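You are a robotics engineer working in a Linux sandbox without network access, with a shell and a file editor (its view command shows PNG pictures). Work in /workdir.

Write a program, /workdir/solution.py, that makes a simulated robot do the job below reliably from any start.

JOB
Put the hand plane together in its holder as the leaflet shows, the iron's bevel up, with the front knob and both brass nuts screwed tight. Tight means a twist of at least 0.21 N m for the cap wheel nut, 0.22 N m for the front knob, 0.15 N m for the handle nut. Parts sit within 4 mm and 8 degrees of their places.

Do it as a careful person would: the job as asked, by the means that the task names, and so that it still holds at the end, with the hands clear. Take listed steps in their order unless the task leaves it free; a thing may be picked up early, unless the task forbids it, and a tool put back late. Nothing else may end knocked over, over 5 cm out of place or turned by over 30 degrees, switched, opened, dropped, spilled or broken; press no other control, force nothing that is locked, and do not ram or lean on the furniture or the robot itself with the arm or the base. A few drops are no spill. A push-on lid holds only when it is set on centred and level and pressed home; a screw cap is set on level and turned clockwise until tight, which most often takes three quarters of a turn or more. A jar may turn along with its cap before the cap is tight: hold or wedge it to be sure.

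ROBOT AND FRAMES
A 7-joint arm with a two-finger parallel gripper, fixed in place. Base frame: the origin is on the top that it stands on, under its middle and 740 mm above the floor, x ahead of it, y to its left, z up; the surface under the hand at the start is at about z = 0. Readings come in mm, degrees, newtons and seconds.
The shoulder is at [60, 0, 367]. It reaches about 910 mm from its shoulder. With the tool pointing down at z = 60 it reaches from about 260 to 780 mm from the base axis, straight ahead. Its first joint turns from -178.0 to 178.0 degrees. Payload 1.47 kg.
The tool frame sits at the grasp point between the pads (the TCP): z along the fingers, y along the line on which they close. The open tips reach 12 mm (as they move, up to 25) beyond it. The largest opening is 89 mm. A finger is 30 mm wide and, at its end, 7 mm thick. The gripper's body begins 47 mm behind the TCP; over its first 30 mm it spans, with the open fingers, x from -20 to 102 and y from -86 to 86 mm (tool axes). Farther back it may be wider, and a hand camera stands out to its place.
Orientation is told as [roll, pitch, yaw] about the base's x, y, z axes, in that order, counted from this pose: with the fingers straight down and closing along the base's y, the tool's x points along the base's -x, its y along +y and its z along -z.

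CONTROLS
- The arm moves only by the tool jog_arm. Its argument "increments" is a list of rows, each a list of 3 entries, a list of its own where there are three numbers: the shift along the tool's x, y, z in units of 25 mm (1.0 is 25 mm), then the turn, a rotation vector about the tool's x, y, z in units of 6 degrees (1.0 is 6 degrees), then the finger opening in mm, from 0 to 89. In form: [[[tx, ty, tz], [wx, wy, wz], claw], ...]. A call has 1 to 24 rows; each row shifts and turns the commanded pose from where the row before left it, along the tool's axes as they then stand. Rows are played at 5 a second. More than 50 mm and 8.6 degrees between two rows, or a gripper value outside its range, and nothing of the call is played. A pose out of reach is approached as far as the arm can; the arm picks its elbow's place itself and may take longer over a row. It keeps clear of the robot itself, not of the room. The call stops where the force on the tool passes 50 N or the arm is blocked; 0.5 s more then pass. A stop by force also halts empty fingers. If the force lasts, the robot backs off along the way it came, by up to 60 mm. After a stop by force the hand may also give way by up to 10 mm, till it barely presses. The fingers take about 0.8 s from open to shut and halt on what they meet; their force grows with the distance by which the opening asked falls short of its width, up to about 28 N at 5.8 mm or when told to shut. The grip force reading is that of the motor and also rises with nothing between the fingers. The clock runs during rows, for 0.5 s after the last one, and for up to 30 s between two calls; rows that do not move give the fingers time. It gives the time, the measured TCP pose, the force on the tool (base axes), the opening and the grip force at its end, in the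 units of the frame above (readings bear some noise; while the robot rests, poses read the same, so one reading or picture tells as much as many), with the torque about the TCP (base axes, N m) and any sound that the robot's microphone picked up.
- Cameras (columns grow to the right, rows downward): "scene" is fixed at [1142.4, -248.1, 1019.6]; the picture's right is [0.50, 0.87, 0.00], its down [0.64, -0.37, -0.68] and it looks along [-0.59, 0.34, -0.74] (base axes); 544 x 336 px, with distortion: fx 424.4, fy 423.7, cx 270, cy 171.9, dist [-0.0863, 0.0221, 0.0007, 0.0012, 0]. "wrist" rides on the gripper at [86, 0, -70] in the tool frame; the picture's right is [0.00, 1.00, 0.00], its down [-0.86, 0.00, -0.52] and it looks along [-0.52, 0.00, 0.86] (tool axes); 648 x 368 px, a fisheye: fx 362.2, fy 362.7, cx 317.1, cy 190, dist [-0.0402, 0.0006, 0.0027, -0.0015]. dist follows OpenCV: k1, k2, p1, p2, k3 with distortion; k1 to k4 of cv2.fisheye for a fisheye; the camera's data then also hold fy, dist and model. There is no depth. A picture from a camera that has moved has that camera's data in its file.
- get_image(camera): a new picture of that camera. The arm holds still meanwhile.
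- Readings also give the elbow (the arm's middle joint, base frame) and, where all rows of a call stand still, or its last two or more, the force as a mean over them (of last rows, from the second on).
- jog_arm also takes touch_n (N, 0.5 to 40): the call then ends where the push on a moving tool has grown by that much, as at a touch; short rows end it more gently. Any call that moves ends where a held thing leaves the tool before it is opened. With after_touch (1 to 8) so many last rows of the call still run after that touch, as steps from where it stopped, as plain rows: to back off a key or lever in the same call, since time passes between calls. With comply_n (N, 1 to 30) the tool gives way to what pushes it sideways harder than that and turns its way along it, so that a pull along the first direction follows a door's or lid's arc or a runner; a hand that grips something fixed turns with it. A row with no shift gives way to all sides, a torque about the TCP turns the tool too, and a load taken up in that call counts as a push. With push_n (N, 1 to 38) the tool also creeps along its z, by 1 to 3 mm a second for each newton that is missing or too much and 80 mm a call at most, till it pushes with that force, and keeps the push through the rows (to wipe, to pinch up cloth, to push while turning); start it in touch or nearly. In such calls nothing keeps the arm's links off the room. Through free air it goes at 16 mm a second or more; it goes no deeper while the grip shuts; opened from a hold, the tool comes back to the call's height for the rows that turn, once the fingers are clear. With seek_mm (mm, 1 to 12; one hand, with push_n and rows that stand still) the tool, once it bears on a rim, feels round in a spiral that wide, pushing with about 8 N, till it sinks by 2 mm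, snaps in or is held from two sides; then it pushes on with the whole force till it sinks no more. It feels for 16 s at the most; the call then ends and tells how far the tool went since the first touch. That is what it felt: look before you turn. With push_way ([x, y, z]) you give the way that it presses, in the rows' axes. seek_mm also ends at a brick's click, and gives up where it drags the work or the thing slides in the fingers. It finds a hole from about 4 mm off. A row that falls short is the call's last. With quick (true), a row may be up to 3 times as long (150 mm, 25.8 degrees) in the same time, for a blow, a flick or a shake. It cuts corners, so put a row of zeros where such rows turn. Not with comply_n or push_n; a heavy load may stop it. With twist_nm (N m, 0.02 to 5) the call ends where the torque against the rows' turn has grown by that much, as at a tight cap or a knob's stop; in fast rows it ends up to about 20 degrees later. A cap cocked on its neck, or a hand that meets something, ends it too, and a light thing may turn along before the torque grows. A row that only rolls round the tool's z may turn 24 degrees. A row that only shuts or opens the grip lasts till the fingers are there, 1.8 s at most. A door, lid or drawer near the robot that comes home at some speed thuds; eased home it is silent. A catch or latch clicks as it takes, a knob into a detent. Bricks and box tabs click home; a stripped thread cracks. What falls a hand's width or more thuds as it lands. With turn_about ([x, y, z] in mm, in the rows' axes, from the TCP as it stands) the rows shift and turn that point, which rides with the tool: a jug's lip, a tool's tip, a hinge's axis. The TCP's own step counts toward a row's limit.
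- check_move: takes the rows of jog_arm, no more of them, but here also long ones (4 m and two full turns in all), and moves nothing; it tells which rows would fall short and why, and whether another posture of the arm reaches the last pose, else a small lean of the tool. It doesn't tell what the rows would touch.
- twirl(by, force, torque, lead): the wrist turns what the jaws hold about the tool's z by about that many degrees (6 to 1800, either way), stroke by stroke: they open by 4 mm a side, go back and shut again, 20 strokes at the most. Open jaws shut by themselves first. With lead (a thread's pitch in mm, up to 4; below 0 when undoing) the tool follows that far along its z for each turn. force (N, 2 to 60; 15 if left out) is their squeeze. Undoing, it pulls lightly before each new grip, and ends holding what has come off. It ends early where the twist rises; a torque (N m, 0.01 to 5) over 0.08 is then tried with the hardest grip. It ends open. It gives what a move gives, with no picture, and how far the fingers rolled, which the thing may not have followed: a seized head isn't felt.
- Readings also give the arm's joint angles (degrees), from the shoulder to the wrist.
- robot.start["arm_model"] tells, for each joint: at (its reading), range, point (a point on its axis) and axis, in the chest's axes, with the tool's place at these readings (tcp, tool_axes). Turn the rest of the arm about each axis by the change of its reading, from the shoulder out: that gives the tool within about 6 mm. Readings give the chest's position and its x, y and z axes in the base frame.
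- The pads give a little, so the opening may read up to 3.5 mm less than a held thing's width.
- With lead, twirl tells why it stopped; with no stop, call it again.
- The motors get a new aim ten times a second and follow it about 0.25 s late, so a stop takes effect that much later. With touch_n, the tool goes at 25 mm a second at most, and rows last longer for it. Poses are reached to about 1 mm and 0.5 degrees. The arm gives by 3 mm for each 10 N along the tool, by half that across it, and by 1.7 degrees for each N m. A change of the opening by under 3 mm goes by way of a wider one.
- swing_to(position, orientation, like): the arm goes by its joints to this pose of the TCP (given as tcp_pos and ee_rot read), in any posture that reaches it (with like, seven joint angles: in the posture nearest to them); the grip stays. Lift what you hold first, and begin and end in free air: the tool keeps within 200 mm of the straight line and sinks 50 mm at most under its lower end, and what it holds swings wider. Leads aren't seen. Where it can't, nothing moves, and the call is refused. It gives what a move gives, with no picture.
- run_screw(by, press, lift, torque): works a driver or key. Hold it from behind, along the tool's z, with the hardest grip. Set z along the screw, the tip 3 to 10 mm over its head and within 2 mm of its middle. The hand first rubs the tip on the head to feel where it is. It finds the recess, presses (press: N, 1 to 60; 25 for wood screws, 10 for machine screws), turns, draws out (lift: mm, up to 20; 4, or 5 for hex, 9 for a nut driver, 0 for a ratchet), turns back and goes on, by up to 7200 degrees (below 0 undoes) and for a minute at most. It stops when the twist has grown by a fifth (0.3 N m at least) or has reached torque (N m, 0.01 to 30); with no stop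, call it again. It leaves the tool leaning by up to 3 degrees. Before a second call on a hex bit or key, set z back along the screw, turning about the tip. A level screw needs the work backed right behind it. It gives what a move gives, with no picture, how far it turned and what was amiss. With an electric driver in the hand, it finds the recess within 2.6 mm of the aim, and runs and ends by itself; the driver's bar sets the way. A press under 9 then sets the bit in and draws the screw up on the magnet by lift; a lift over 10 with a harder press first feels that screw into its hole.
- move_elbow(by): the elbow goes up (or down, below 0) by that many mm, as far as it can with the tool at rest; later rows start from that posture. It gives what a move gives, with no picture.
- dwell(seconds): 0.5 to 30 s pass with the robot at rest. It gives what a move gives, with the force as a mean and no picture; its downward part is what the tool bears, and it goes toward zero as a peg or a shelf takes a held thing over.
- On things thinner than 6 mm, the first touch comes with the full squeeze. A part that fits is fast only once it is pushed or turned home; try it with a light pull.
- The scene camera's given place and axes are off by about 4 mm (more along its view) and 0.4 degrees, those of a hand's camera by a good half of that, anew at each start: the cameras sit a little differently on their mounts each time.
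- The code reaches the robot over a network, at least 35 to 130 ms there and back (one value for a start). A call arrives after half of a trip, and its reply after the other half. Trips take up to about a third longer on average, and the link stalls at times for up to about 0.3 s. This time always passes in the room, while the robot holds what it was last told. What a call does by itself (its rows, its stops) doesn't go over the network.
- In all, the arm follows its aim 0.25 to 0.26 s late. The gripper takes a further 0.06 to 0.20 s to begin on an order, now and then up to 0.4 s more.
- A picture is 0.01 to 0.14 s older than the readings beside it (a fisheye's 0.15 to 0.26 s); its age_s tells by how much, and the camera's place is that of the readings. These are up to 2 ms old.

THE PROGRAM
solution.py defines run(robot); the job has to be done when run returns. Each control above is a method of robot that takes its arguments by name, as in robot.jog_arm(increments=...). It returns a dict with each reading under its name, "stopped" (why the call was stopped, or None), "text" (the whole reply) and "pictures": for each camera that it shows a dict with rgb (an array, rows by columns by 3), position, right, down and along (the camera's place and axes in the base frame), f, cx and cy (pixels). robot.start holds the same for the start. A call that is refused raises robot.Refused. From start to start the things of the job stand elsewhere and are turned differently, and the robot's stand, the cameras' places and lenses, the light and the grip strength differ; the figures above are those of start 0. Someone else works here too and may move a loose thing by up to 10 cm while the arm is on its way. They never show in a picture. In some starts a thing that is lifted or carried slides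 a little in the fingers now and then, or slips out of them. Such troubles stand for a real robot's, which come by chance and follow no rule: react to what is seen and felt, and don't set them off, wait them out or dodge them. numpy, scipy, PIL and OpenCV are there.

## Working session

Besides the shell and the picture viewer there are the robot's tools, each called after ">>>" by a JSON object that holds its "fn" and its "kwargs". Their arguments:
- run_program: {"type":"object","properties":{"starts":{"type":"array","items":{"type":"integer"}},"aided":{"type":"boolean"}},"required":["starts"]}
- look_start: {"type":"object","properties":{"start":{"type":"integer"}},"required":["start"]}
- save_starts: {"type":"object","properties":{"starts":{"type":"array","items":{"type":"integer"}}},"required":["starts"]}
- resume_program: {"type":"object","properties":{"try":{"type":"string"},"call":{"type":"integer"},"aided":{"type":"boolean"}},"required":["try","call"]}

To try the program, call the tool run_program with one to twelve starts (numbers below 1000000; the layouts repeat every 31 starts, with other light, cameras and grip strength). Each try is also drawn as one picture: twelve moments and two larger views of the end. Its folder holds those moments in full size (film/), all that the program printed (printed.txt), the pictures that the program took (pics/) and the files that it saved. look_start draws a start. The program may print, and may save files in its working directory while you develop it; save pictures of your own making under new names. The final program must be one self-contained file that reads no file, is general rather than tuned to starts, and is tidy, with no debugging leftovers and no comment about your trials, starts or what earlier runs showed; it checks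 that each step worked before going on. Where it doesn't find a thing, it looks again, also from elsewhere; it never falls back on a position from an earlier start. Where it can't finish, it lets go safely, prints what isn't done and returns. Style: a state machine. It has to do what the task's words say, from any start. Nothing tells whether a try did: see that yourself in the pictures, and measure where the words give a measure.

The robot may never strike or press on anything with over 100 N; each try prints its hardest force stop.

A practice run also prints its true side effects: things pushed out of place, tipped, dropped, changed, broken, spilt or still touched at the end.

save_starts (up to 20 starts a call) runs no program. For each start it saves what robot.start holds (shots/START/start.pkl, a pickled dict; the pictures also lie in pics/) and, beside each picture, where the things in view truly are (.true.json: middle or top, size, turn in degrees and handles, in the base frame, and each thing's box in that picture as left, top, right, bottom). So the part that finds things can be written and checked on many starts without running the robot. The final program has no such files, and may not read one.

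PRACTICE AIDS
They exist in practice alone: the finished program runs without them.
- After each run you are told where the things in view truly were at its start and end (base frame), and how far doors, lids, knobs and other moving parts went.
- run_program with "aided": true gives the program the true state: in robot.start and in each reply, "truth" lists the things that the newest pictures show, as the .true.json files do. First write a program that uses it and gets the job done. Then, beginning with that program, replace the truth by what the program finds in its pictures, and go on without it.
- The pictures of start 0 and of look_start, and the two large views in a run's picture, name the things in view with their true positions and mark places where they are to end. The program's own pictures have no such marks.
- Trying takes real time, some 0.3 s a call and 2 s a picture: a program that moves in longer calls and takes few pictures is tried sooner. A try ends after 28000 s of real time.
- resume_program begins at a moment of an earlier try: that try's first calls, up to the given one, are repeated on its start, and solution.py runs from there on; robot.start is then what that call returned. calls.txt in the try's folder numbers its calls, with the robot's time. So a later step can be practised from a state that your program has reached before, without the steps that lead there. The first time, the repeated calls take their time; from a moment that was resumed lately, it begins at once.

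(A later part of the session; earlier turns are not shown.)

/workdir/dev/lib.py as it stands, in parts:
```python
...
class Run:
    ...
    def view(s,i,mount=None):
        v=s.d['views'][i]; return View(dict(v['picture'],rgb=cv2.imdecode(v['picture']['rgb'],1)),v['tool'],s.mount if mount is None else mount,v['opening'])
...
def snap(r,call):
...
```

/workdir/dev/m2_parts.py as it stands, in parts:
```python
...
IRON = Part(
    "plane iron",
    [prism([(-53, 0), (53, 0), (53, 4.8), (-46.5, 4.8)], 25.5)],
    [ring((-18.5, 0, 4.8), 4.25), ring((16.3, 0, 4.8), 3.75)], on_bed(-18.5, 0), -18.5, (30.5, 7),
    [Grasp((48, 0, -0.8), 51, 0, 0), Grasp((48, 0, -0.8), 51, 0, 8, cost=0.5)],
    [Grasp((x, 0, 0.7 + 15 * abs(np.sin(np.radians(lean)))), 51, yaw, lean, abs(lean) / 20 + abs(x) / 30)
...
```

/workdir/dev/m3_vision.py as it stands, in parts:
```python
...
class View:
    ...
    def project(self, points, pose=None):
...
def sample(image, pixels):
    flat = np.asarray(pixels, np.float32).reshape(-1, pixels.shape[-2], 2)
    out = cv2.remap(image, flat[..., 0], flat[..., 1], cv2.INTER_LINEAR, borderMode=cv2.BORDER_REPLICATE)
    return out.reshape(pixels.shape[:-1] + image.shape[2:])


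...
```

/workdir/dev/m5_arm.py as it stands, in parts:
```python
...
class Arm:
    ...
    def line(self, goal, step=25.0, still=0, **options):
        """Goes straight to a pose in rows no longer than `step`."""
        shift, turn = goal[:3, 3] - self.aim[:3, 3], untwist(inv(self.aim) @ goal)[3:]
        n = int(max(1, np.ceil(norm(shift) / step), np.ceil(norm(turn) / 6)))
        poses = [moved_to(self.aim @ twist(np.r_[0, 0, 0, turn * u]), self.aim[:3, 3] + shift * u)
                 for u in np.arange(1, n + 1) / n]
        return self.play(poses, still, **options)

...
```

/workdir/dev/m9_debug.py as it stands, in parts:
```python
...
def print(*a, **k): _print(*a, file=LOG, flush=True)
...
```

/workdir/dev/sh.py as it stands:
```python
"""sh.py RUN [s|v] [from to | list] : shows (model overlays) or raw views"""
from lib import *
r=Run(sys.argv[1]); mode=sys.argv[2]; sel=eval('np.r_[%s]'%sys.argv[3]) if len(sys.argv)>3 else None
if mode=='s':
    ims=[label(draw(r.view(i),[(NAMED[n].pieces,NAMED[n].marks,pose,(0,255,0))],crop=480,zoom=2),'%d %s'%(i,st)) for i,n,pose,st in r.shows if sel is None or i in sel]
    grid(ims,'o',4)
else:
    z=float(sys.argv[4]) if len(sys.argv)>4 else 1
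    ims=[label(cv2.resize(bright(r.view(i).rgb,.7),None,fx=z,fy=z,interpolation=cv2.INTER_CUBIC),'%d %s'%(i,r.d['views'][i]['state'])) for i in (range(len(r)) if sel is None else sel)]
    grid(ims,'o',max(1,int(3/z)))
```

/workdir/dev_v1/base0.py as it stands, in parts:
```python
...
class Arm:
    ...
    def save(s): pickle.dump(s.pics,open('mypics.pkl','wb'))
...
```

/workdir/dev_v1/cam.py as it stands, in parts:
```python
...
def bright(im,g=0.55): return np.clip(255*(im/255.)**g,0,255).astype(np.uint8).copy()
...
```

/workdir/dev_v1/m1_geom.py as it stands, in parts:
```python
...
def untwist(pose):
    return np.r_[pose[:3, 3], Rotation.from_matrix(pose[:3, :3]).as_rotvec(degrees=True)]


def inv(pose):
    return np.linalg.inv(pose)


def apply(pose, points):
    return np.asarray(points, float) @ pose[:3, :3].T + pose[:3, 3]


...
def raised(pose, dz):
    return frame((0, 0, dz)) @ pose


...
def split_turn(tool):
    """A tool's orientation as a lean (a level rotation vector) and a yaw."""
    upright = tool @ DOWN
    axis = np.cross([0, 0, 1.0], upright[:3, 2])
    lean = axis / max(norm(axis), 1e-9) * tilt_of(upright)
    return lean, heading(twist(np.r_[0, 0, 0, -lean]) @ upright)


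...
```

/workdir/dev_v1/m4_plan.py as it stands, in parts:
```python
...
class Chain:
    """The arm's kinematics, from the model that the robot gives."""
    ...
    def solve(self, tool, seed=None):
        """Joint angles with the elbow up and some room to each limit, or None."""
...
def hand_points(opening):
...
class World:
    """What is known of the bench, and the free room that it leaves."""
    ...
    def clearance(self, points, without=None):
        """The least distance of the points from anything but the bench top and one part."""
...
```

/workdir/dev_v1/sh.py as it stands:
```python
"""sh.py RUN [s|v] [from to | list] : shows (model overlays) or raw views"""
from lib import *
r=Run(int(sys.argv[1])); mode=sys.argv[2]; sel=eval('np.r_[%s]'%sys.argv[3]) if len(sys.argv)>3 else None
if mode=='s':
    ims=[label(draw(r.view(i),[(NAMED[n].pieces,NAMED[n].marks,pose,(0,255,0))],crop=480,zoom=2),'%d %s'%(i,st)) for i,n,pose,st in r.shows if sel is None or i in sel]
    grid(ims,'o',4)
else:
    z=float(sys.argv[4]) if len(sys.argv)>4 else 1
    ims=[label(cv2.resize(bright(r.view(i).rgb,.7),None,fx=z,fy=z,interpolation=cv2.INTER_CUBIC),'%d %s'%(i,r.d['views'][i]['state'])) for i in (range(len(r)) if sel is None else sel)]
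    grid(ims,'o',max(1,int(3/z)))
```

```bash
cd /workdir/runs; for s in 3 5 7 9; do echo "=== $s"; grep -h -B9 -A8 "TROUBLE" 022_start$s/log.txt | grep -v '^--' | cut -c1-170 | head -48; done
```

```text
=== 3
   seated [ 2.22 -0.61  0.47  0.07  0.36 -0.  ] 0.51
[146 t=211 v42] approach mouth lever
   grasp True 180 0.00 [-14.    0.    1.3]
      truth mouth lever [625.0, 98.0, 10.0] 20.0 0 [0.0, 20.0]
   stock mouth lever 0.96 front knob 0.80 mouth lever 0.65-
   located [625.72  97.38] 19.67 1.00
[148 t=214 v43] pick mouth lever
      truth mouth lever [572.0, 125.0, 10.0] 14.0 0 [0.0, 20.0]
   located [625.88  97.45] 18.26 0.00
   TROUBLE pick mouth lever it does not lie where it was seen
mouth lever: it does not lie where it was seen
[150 t=216 v44] recover mouth lever
[151 t=217 v44] search mouth lever
      truth mouth lever [572.0, 125.0, 10.0] 14.0 0 [0.0, 20.0]
   stock mouth lever 0.95 mouth lever 0.72-
[153 t=223 v45] approach mouth lever
   grasp True 180 0.00 [-14.    0.    1.3]
      truth mouth lever [572.0, 125.0, 10.0] 14.0 0 [0.0, 20.0]
=== 5
   seated [-0.39 -0.45  0.34 -0.06 -0.01  0.09] 0.64
[264 t=404 v67] approach handle nut
   grasp False 0 -10 [1.2 0.  3.6]
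      truth handle nut [751.0, 220.0, 8.0] 154.0 0 [0.0, 15.0]
   stock handle nut 0.94
   located [751.39 219.71] 0.00 0.98
[267 t=409 v68] pick handle nut
      truth handle nut [749.0, 155.0, 8.0] 162.0 0 [0.0, 15.0]
   located [750.95 219.57] 0.00 0.00
   TROUBLE pick handle nut it does not lie where it was seen
handle nut: it does not lie where it was seen
[269 t=411 v69] recover handle nut
[270 t=412 v69] search handle nut
      truth handle nut [749.0, 155.0, 8.0] 162.0 0 [0.0, 15.0]
   stock handle nut 0.91
[273 t=422 v70] approach handle nut
   grasp True 60 0.00 [0.  0.  3.5]
      truth handle nut [749.0, 155.0, 8.0] 162.0 0 [0.0, 15.0]
=== 7
   studs 0.89 0.01
[33 t=73 v11] approach depth adjuster
   grasp True 0 -14 [23.  0.  5.]
      truth depth adjuster [308.0, -121.0, 10.0] -177.0 0 [0.0, 21.0]
   stock cap wheel nut 0.90 depth adjuster 0.80 plane iron 0.79 plane iron 0.76-
   located [ 308.52 -120.75] -177.10 0.85
[36 t=78 v12] pick depth adjuster
      truth depth adjuster [250.0, -148.0, 10.0] -169.0 0 [0.0, 21.0]
   located [ 308.77 -120.68] -177.05 0.00
   TROUBLE pick depth adjuster it does not lie where it was seen
depth adjuster: it does not lie where it was seen
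[38 t=80 v13] recover depth adjuster
[39 t=81 v13] search depth adjuster
      truth depth adjuster [250.0, -148.0, 10.0] -169.0 0 [0.0, 21.0]
   stock plane iron 0.90 cap wheel nut 0.87 plane iron 0.82- front knob 0.79 depth adjuster 0.78 handle nut 0.73 mouth lever 0.60- handle nut 0.52-
[42 t=88 v14] approach depth adjuster
   grasp True 0 -14 [23.  0.  5.]
      truth depth adjuster [250.0, -148.0, 10.0] -169.0 0 [0.0, 21.0]
   stock plane iron 0.93 cap wheel nut 0.92 front knob 0.83 plane iron 0.79-
   located [ 270.15 -283.35] -7.93 1.00
[137 t=248 v34] pick plane iron
      truth plane iron [270.0, -284.0, 3.0] -8.0 0 [0.0, 5.0]
   located [ 269.71 -283.38] -7.94 0.88
   gripped 51.30 28.30 [-0.5, 0.2, 2.8] [-0.52 -0.52 -0.9  -0.   -0.1  -0.04]
      truth plane iron [270.0, -284.0, 3.0] -8.0 0 [0.0, 5.0]
   lifted 51.30 [-0.05, 0.19, -1.57]
[146 t=259 v36] carry plane iron
   TROUBLE carry plane iron there is no way to its seat
plane iron: there is no way to its seat
[147 t=260 v36] recover plane iron
[148 t=266 v36] put_down plane iron
      truth-held [ 0.4 -0.1  0.2] yaw -0 tilt 0/0
   hold 0.00 0.00 match 0.98 width 51.30 gap 5.53
    #153 stopped stopped in row 6: the force on the tool changed by
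   put down [ 0.54  0.23  0.37 -0.1   0.2   0.  ]
[155 t=274 v37] approach plane iron
   stock cap wheel nut 0.93 plane iron 0.93 front knob 0.85 plane iron 0.77-
   located [ 270.53 -283.09] -8.19 1.00
[158 t=276 v38] pick plane iron
      truth plane iron [270.0, -283.0, 3.0] -8.0 0 [0.0, 5.0]
   located [ 270.47 -282.87] -8.22 0.90
   gripped 51.10 27.20 [-0.2, 0.5, 2.8] [ 0.07 -0.09 -0.9  -0.    0.1   0.08]
      truth plane iron [270.0, -283.0, 3.0] -8.0 0 [0.0, 5.0]
   lifted 51.10 [-0.24, -0.11, -1.31]
[169 t=290 v40] carry plane iron
   TROUBLE carry plane iron there is no way to its seat
plane iron: there is no way to its seat
[170 t=291 v40] recover plane iron
=== 9
   located [690.63 108.52] 0.00 0.98
[253 t=390 v67] pick handle nut
      truth handle nut [691.0, 108.0, 8.0] 100.0 0 [0.0, 15.0]
   located [690.78 108.27] 0.00 0.91
   gripped 20.90 28.10 [0.1, 0.4, 0.4] [ 0.52  0.45 -0.45  0.1   0.1  -0.1 ]
      truth handle nut [691.0, 108.0, 8.0] 100.0 0 [0.0, 15.0]
   lifted 20.90 [-0.12, 0.08, 0.01]
[261 t=400 v69] carry handle nut
    #263 stopped stopped in row 7: the held thing left the tool; the commanded pose is now the measured one
   TROUBLE carry handle nut the arm was stopped on its way: stopped in row 7: the held thing left the tool; the commanded pose is now the measured one
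handle nut: the arm was stopped on its way: stopped in row 7: the held thing left the tool; the commanded pose is now the measured one
[263 t=404 v69] recover handle nut
[264 t=405 v69] search handle nut
      truth handle nut [693.0, 108.0, 8.0] 97.0 0 [0.0, 15.0]
   stock
      truth handle nut [693.0, 108.0, 8.0] 97.0 0 [0.0, 15.0]
   stock handle nut 0.73
[269 t=410 v71] approach handle nut
   grasp True 90 0.00 [0.  0.  3.5]
      truth handle nut [693.0, 108.0, 8.0] 97.0 0 [0.0, 15.0]
   stock handle nut 0.92
   located [692.62 109.16] 0.00 0.90
[271 t=412 v72] pick handle nut
      truth handle nut [745.0, 111.0, 8.0] 97.0 0 [0.0, 15.0]
   located [692.72 109.37] 0.00 0.00
   TROUBLE pick handle nut it does not lie where it was seen
handle nut: it does not lie where it was seen
[273 t=414 v73] recover handle nut
[274 t=415 v73] search handle nut
      truth handle nut [745.0, 111.0, 8.0] 97.0 0 [0.0, 15.0]
   stock handle nut 0.88
[276 t=417 v74] approach handle nut
   grasp True 60 0.00 [0.  0.  3.5]
      truth handle nut [745.0, 111.0, 8.0] 97.0 0 [0.0, 15.0]
```

```bash
cd /workdir/dev; python3 sh.py 22.1 v 29,30,33,34,35,45 1; cp ../pics/o.png ../pics/o1.png; cat ../runs/022_start1/printed.txt | head -30; sed -n 105,140p ../runs/022_start1/calls.txt | cut -c1-200
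```

```text
(742, 1953, 3)
TROUBLE pick lever cap it was lost in lifting ; TROUBLE carry lever cap the arm was stopped on its way: stopped in row 7: the held thing l ; TROUBLE survey lever cap it is not to be seen ; TROUBLE survey lever cap it is not to be seen ; TROUBLE survey lever cap it is not to be seen ; END calls 223 t 397.6 pictures 67 cpu 56 ; FITTED 2 troubles 5
105 159.7 s jog_arm
106 160.9 s jog_arm
107 161.9 s jog_arm
108 162.9 s jog_arm
109 164.4 s jog_arm
110 164.5 s get_image
111 165.8 s jog_arm
112 168.0 s jog_arm
113 169.1 s jog_arm
114 170.0 s move_elbow
115 175.8 s jog_arm
116 178.8 s jog_arm
117 179.0 s get_image
118 185.4 s jog_arm
119 188.5 s jog_arm
120 188.6 s get_image
121 190.5 s jog_arm
122 190.7 s get_image
123 193.1 s jog_arm
124 194.1 s jog_arm
125 195.2 s jog_arm
126 196.3 s jog_arm
127 197.3 s jog_arm
128 198.4 s jog_arm
129 199.4 s jog_arm
130 200.9 s jog_arm
131 201.0 s get_image
132 202.5 s jog_arm
133 204.1 s jog_arm
134 206.3 s jog_arm
135 207.3 s jog_arm
136 213.2 s jog_arm
137 217.1 s jog_arm
138 217.2 s get_image
139 219.1 s move_elbow
140 221.1 s jog_arm
```

View /workdir/pics/o1.png

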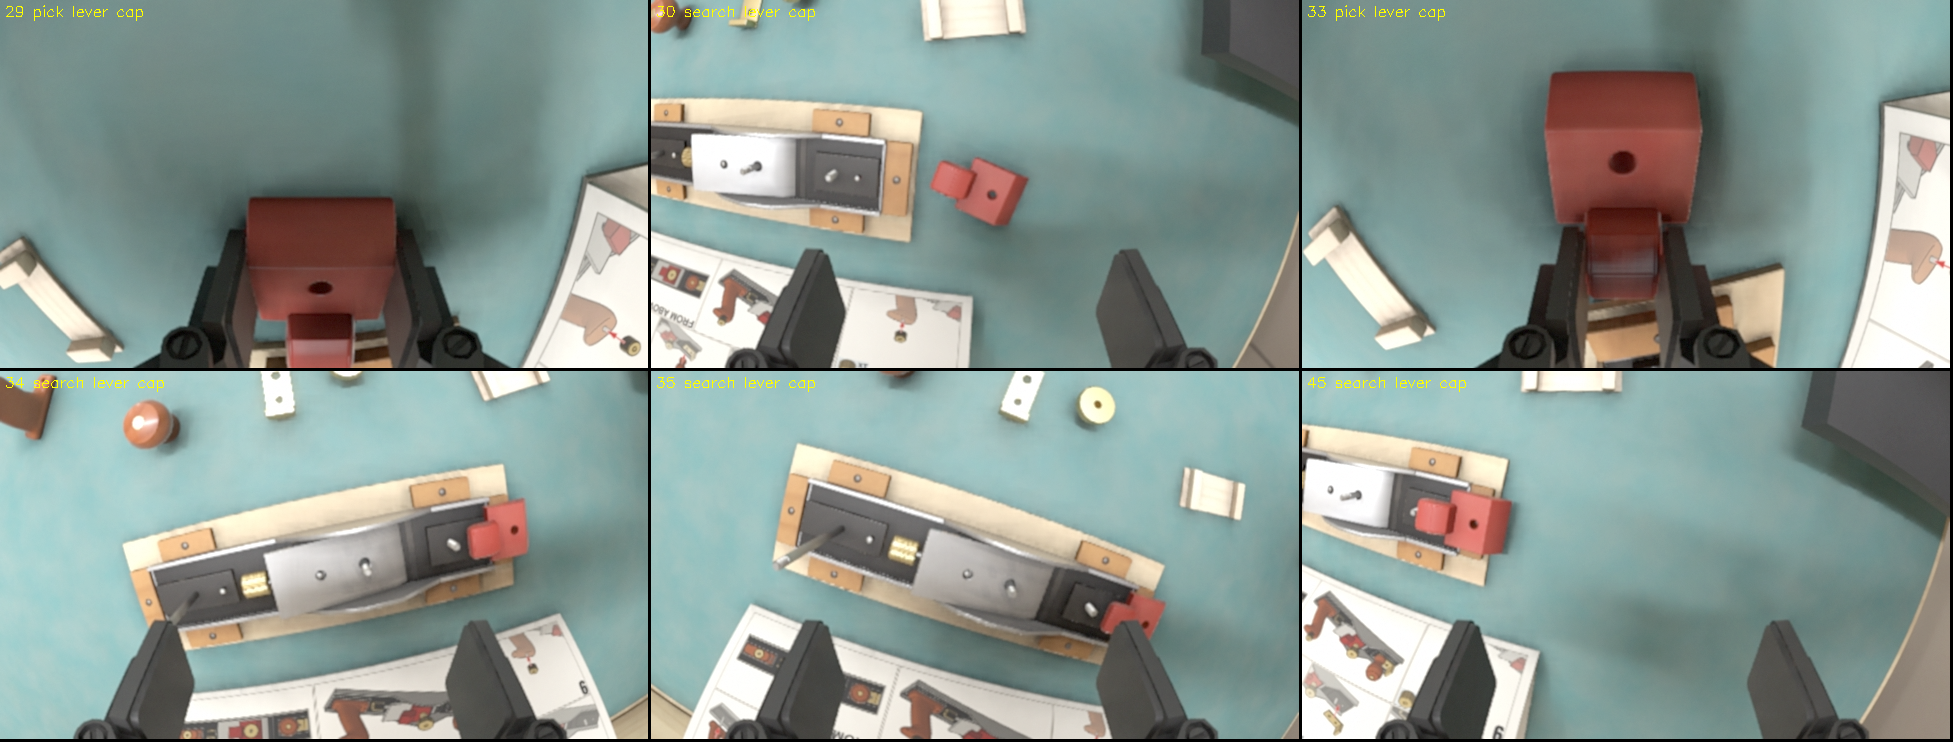

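```bash
cd /workdir/runs; for s in 6 8; do echo "=== $s"; grep -h -m2 -B14 -A3 "TROUBLE" 022_start$s/log.txt | grep -v '^--' | cut -c1-200 | head -44; done; cd ../dev; python3 - <<'E'
from lib import *
r=Run('22.7'); d=snap(r,146)
print(d['state'], d['arm']['now']['tcp_pos'], d['arm']['now']['ee_rot'], d['arm']['now']['joint angles'])
w=World(Chain.__new__(Chain)); vars(w.chain).update(d['chain']); vars(w).update(d['world'])
print(untwist(w.plane), untwist(inv(w.holder)@w.leaflet))
held=d['job']['hold'].pose
cloud=np.vstack([hand_points(51.3),apply(held,IRON.cloud)])
for g in (42,50,60,80):
    t=raised(w.plane@IRON.seat,g)@inv(held); print(g,w.clearance(apply(t,cloud)),w.chain.solve(t),split_turn(t))
E
```

```text
=== 6
      truth depth adjuster [380.0, 350.0, 22.0] 0.0 0 [12.0, 33.0]
   seated [ 0.17  0.47 -0.06  0.    0.    0.73] 0.78
[81 t=144 v25] approach plane iron
   grasp False 180 0 [-20.    0.   -4.6]
      truth plane iron [21.0, 273.0, 16.0] -13.0 0 [14.0, 19.0]
   stock plane iron 0.94 plane iron 0.80-
   located [ 20.27 274.13] -13.16 0.89
[83 t=147 v26] pick plane iron
      truth plane iron [21.0, 273.0, 16.0] -13.0 0 [14.0, 19.0]
   located [ 20.37 273.44] -13.11 0.69
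   gripped 50.70 23.90 [0.5, 0.6, 0.1] [-0.26 -0.09  0.7   0.4  -0.21  0.04]
      truth plane iron [21.0, 275.0, 16.0] -14.0 0 [14.0, 19.0]
   lifted 50.70 [-0.3, -0.13, -1.74]
[97 t=163 v28] put_down plane iron
   TROUBLE put_down plane iron there is no room to set it down
plane iron: there is no room to set it down
[97 t=163 v28] recover plane iron
[98 t=167 v28] put_down plane iron
   TROUBLE put_down plane iron there is no room to set it down
plane iron: there is no room to set it down
[98 t=167 v28] recover plane iron
[99 t=171 v28] put_down plane iron
=== 8
[200 t=285 v54] tighten front knob
   turned 100.00
[202 t=285 v54] release front knob
      truth front knob [345.0, 350.0, 53.0] -133.0 0 [27.0, 80.0]
   seated [ 0.46  0.32  0.11 -0.08 -0.04  0.  ] 0.25
[205 t=307 v55] approach plane handle
   grasp False 90 -40 [-3.   6.4 60.3]
      truth plane handle [796.0, 332.0, 50.0] -41.0 0 [0.0, 100.0]
   stock plane handle 0.84 plane handle 0.58-
   located [796.51 333.07] -41.30 0.70
[208 t=312 v56] pick plane handle
      truth plane handle [796.0, 332.0, 50.0] -41.0 0 [0.0, 100.0]
   located [795.95 332.59] -40.38 0.56
    #211 stopped stopped in row 2: the force on the tool changed by
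   TROUBLE pick plane handle the fingers met something on the way to it
plane handle: the fingers met something on the way to it
[211 t=315 v57] recover plane handle
[213 t=317 v57] search plane handle
      truth plane handle [796.0, 332.0, 50.0] -41.0 0 [0.0, 100.0]
   stock plane handle 0.89 plane handle 0.70-
[215 t=320 v58] approach plane handle
   grasp False 90 -40 [-3.   6.4 60.3]
      truth plane handle [796.0, 332.0, 50.0] -41.0 0 [0.0, 100.0]
   stock plane handle 0.70 plane handle 0.52-
   located [799.86 336.85] -37.40 0.46
[218 t=323 v59] pick plane handle
      truth plane handle [797.0, 333.0, 50.0] -41.0 1 [0.0, 100.0]
   located [796.72 333.05] -40.48 0.42
    #221 stopped stopped in row 2: the force on the tool changed by
   TROUBLE pick plane handle the fingers met something on the way to it
plane handle: the fingers met something on the way to it
[221 t=326 v60] recover plane handle
[223 t=329 v60] search plane handle
carry [316.1, -290.5, 82.8] [0.0, -0.2, -7.9] [91.2, -21.3, -145.2, 144.2, -34.3, 21.3, 164.4]
[ 494.97 -141.55    0.      0.      0.    -44.96] [ 42.75 123.98   0.     0.     0.     0.96]
42 3.727046666787288 [  -9.87   23.59   -8.98  134.95   -9.99   11.09 -143.19] (array([-8.55, -8.56,  0.  ]), np.float64(-44.964120345851974))
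50 11.727046666787288 [ -10.1    22.2    -8.77  135.12  -10.23   12.3  -143.16] (array([-8.55, -8.56,  0.  ]), np.float64(-44.964120345851974))
60 21.727046666787288 [ -10.41   20.49   -8.46  135.29  -10.47   13.83 -143.16] (array([-8.55, -8.56,  0.  ]), np.float64(-44.964120345851974))
80 41.72704666678729 [ -11.08   17.18   -7.74  135.45  -10.77   16.96 -143.29] (array([-8.55, -8.56,  0.  ]), np.float64(-44.964120345851974))
```

```bash
cd /workdir/dev; python3 - <<'E'
from lib import *
r=Run('22.7')
for c in sorted(r.d['snaps'])[:22]:
    d=snap(r,c); n=d['arm']['now']; print(c,d['state'],np.round(n['tcp_pos']),np.round(n['ee_rot']),np.round(n['joint angles']))
print(d['chain']['range'].tolist())
for s in (0,1,3,4,5,6,8,9,10):
    r=Run('22.%d'%s); J=np.array([snap(r,c)['arm']['now']['joint angles'] for c in sorted(r.d['snaps'])]); print(s,J.min(0),J.max(0))
E
grep -c move_elbow ../runs/022_start*/calls.txt; grep -n move_elbow ../runs/022_start7/calls.txt | head -20
```

```text
0 find_holder [468.   3. 326.] [0. 0. 0.] [  85.  -46.  -68.  126.  -43.   78. -144.]
4 survey [468.   3. 351.] [0. 0. 0.] [  24.  -14.  -21.  126.   -5.   66. -175.]
14 calibrate [ 527. -420.  273.] [0. 1. 5.] [-13.  42. -43.  77.  28.  73. 118.]
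33 approach [393. -49. 106.] [  0.  16. 136.] [ 31.   7. -44. 160. -61.   4.  92.]
36 pick [ 305. -121.  130.] [   0.  -14. -178.] [ 22.  -5. -46. 158. -15.  39. -13.]
38 recover [ 296. -123.   76.] [   0.  -14. -177.] [ 20.  11. -41. 159.   4.  25. -28.]
39 search [ 296. -123.   76.] [   0.  -14. -177.] [ 20.  11. -41. 159.   4.  25. -28.]
42 approach [ 296. -123.  198.] [-0. 17. 14.] [ 11. -19. -33. 155. -23.  58. 162.]
46 pick [ 245. -149.  128.] [   0.  -14. -169.] [ 33. -28. -73. 164. -52.  50.  -4.]
55 carry [ 241. -150.   89.] [   0.  -14. -169.] [ 54. -12. -95. 164. -46.  32.  -8.]
57 insert [ 528. -174.   92.] [  0. -14. -45.] [ 103.  -46. -123.  125.  -81.   40.  -98.]
79 release [ 528. -174.   41.] [  0. -17. -45.] [ 109.  -51. -131.  124.  -96.   38.  -86.]
82 approach [ 529. -176.   99.] [  0. -17. -45.] [ 103.  -43. -124.  127.  -85.   38.  -94.]
90 pick [231. -54. 140.] [ -0. -30. 143.] [ 115.   10. -137.  162.   16.   57.    0.]
100 put_down [224. -48. 100.] [ -0. -30. 143.] [ 108.   -1. -132.  164.    9.   45.    6.]
106 approach [ 307. -313.   95.] [  0. -31. 143.] [ 102.  -38. -148.  112.  -25.   69.    7.]
109 approach [ 231. -254.  123.] [  0.  -0. 143.] [  85.    4. -139.  162.    7.   21.  -24.]
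112 pick [ 270. -285.  124.] [  0.  -0. 142.] [  83.   -6. -138.  153.  -10.   24.   -9.]
126 put_down [ 268. -285.   83.] [ -0.  -0. 142.] [  78.  -18. -139.  151.  -38.   20.   11.]
133 approach [ 270. -282.   94.] [  0.  -0. 172.] [  74.  -16. -134.  151.  -35.   21.  -20.]
137 pick [ 316. -290.  122.] [ 0.  0. -8.] [  81.  -14. -132.  146.  -24.   27.  157.]
146 carry [ 316. -290.   83.] [ 0. -0. -8.] [  91.  -21. -145.  144.  -34.   21.  164.]
[[-175.0, 175.0], [-116.0, 118.0], [-175.0, 175.0], [-3.0, 181.0], [-175.0, 175.0], [-95.0, 178.0], [-175.0, 175.0]]
0 [  20.3   -6.2  -44.5   48.4  -43.2   15.9 -144.7] [ 87.2  69.3  38.9 163.9  44.8  70.3 171.4]
1 [   1.5  -24.5  -25.4   49.7  -48.3    3.4 -151.4] [ 69.4  56.3  35.9 165.9  85.4  81.2 149.9]
3 [ -47.8  -12.4  -68.6   44.7  -63.3   18.2 -142. ] [ 38.5  66.6  60.  165.   38.4  73.8 173.9]
4 [   7.3  -21.   -42.    52.8  -48.3   15.1 -145.4] [ 89.3  62.6  23.2 171.4  51.9  76.7 172.1]
5 [  -7.3  -18.3  -61.    49.9  -47.3    9.1 -154.4] [ 87.4  68.4  50.  169.1  38.9  71.8 170.2]
6 [  27.9   -2.8  -32.8   38.7  -40.8    3.7 -122.7] [ 93.8  62.5  22.7 155.3   8.3  91.7 129.6]
8 [   2.2  -29.9  -68.6   42.1  -33.7   12.5 -159.6] [ 99.3  66.4  38.8 163.8  65.7  70.3 171.7]
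9 [   0.   -32.1  -49.7   44.2  -40.    12.1 -153. ] [ 77.5  64.3  42.6 169.9  49.9  82.7 168.5]
10 [   6.8  -49.1  -56.2   41.1  -57.8   15.7 -116. ] [ 86.4  64.4  39.4 168.9  19.4  83.7 155.3]
../runs/022_start0/calls.txt:7
../runs/022_start1/calls.txt:25
../runs/022_start10/calls.txt:39
../runs/022_start3/calls.txt:30
../runs/022_start4/calls.txt:8
../runs/022_start5/calls.txt:17
../runs/022_start6/calls.txt:11
../runs/022_start7/calls.txt:28
../runs/022_start8/calls.txt:10
../runs/022_start9/calls.txt:12
3:3 2.7 s move_elbow
5:5 4.7 s move_elbow
15:15 39.2 s move_elbow
23:23 54.0 s move_elbow
29:29 66.8 s move_elbow
34:34 74.6 s move_elbow
40:40 82.1 s move_elbow
43:43 89.8 s move_elbow
56:56 108.1 s move_elbow
83:83 141.1 s move_elbow
84:84 149.0 s move_elbow
85:85 157.0 s move_elbow
86:86 165.1 s move_elbow
87:87 173.4 s move_elbow
107:107 205.5 s move_elbow
110:110 208.7 s move_elbow
127:127 227.9 s move_elbow
134:134 237.2 s move_elbow
147:147 260.4 s move_elbow
149:149 266.5 s move_elbow
```

```bash
cd /workdir/dev; python3 sh.py 22.8 s 55,56,58,59; cp ../pics/o.png ../pics/o1.png; grep -A12 '^\[208' ../runs/022_start8/log.txt | head -5;  python3 - <<'E'
from lib import *
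r=Run('22.8')
for c in (208,211,218,221):
    d=snap(r,c); n=d['arm']['now']; print(c,d['state'],np.round(n['tcp_pos']),np.round(n['ee_rot']),np.round(n['joint angles']),n['contact_force'],n['gripper_width'])
E
```

```text
(483, 1932, 3)
[208 t=312 v56] pick plane handle
      truth plane handle [796.0, 332.0, 50.0] -41.0 0 [0.0, 100.0]
   located [795.95 332.59] -40.38 0.56
    #211 stopped stopped in row 2: the force on the tool changed by
   TROUBLE pick plane handle the fingers met something on the way to it
208 pick [765. 296. 173.] [  0. -40.  50.] [ 29.  53. -12.  76.  65.  28. 102.] [-0.6, -1.4, -1.0] 50.0
211 recover [778. 315. 119.] [  0. -40.  49.] [ 29.  63. -11.  67.  66.  26. 104.] [0.6, 0.6, -0.8] 50.4
218 pick [766. 302. 174.] [  0. -40.  50.] [ 22.  52.  -0.  77.  52.  23. 108.] [-0.2, -0.3, -0.2] 49.9
221 recover [785. 320. 124.] [ -1. -40.  53.] [ 22.  64.   1.  65.  51.  24. 106.] [0.2, -0.1, 2.1] 49.9
```

View /workdir/pics/o1.png

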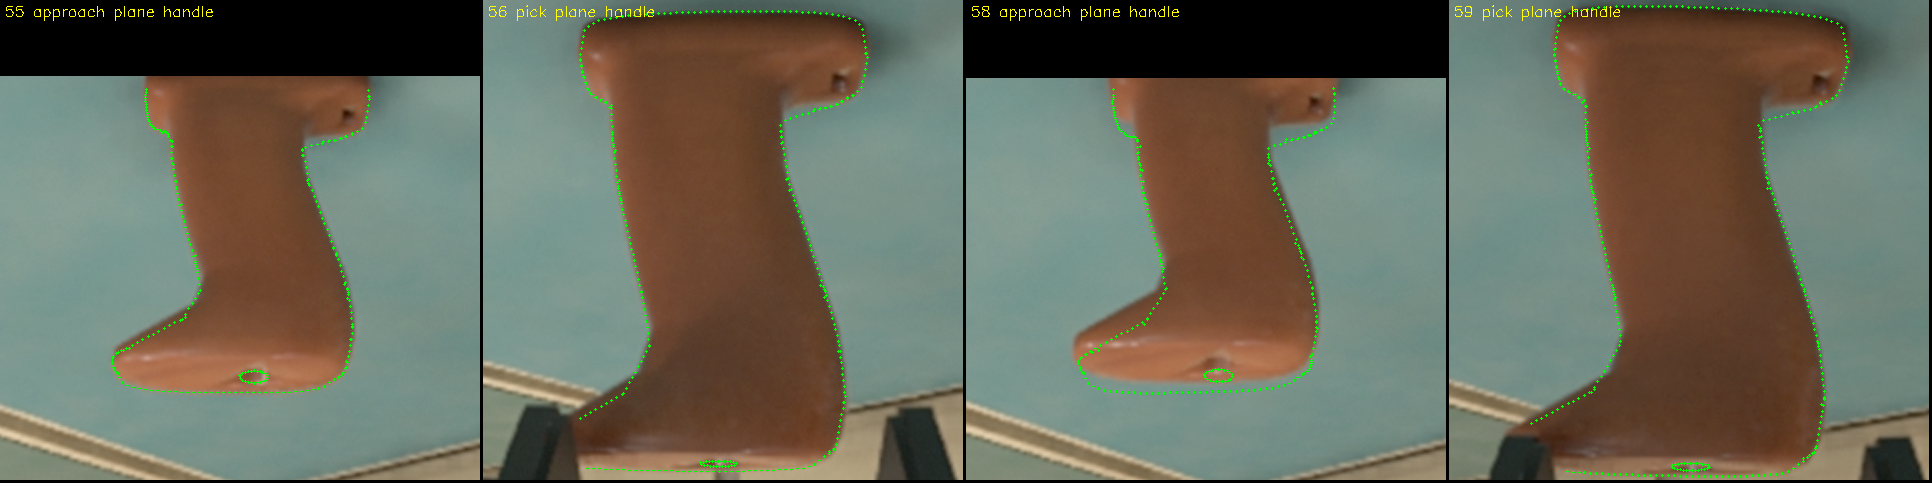

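```bash
cd /workdir; cp -r dev dev_v2 2>/dev/null; rm dev_v2/cal005.pkl; cd dev; python3 - <<'E'
from lib import *
r=Run('22.3')
idx=[i for i,v in enumerate(r.d['views']) if v['state'].startswith('calib')]
print(idx)
ims=[]
for i,z in ((idx[0],14),(idx[1],17),(idx[4],17)):
    v=r.view(i); k=5
    xs=np.arange(-175,175,1/k); ys=np.arange(62,-62,-1/k)
    g=np.dstack([*np.meshgrid(xs,ys),np.full((len(ys),len(xs)),z)])
    im=bright(sample(v.rgb,v.project(apply(r.plane,g))),.55).copy()
    for x in range(-160,161,20):
        u=int((x+175)*k); cv2.line(im,(u,0),(u,14),(255,0,0),1); cv2.putText(im,str(x),(u-14,28),0,.45,(255,0,0),1)
        for y in range(-60,61,10): cv2.circle(im,(u,int((62-y)*k)),1,(255,0,0),-1)
    ims.append(im)
save(np.vstack(ims),'o1')
E
```

```text
[4, 5, 6, 7, 8, 9, 10]Traceback (most recent call last):
  File "<stdin>", line 15, in <module>
  File "/workdir/dev/cam.py", line 28, in save
    def save(name,im): cv2.imwrite('/workdir/pics/'+name+'.png',im[...,::-1])
                                   ~~~~~~~~~~~~~~~~^~~~~
numpy._core._exceptions._UFuncNoLoopError: ufunc 'add' did not contain a loop with signature matching types (dtype('<U14'), dtype('uint8')) -> None
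```

View /workdir/pics/o1.png

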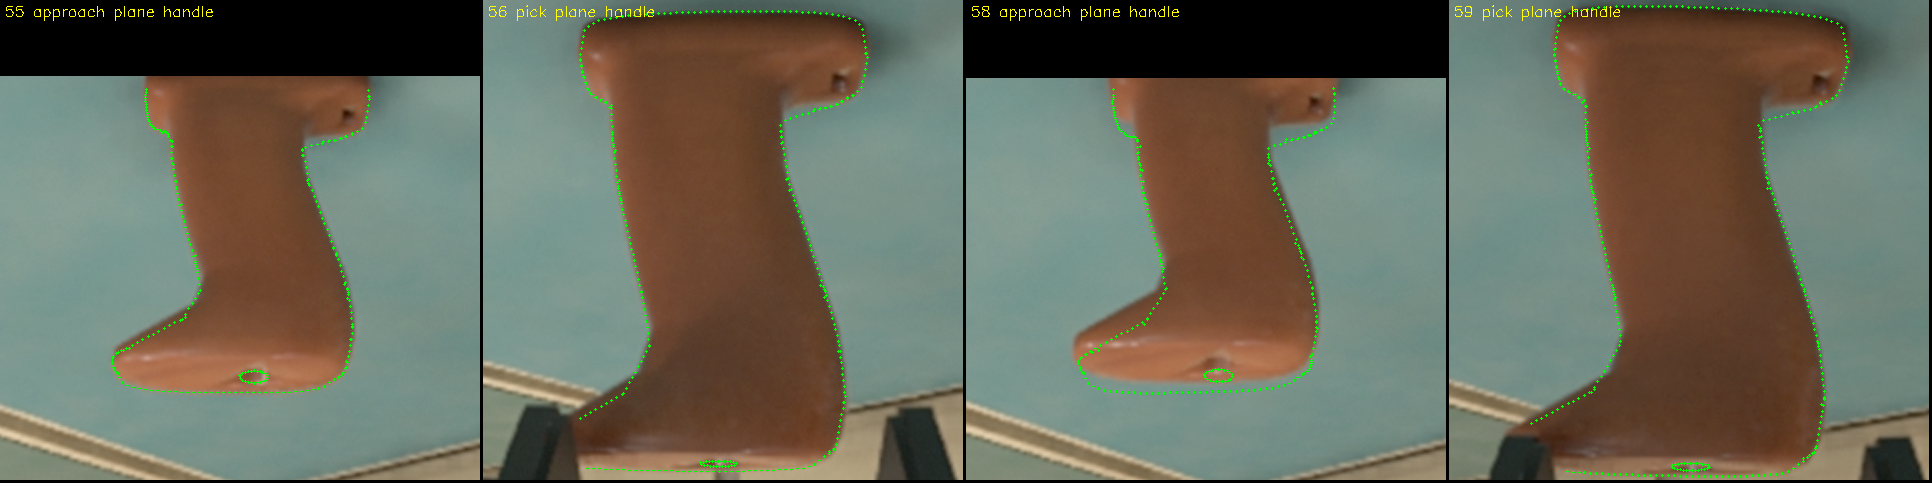

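```bash
cd /workdir/dev; cat > t10.py <<'E'
from lib import *
r=Run('22.3')
ims=[]
for i,z in ((4,17),(5,17),(8,17)):
    v=r.view(i); k=4
    xs=np.arange(-175,175,1/k); ys=np.arange(58,-58,-1/k)
    g=np.dstack([*np.meshgrid(xs,ys),np.full((len(ys),len(xs)),z)])
    im=bright(sample(v.rgb,v.project(apply(r.plane,g))),.55).copy()
    for x in range(-160,161,20):
        u=int((x+175)*k); cv2.putText(im,str(x),(u-14,14),0,.45,(255,0,0),1)
        for y in range(-50,51,10): cv2.circle(im,(u,int((58-y)*k)),1,(255,0,0),-1)
    ims.append(im)
save('o1',np.vstack(ims))
E
python3 t10.py
```

```text
(no output)
```

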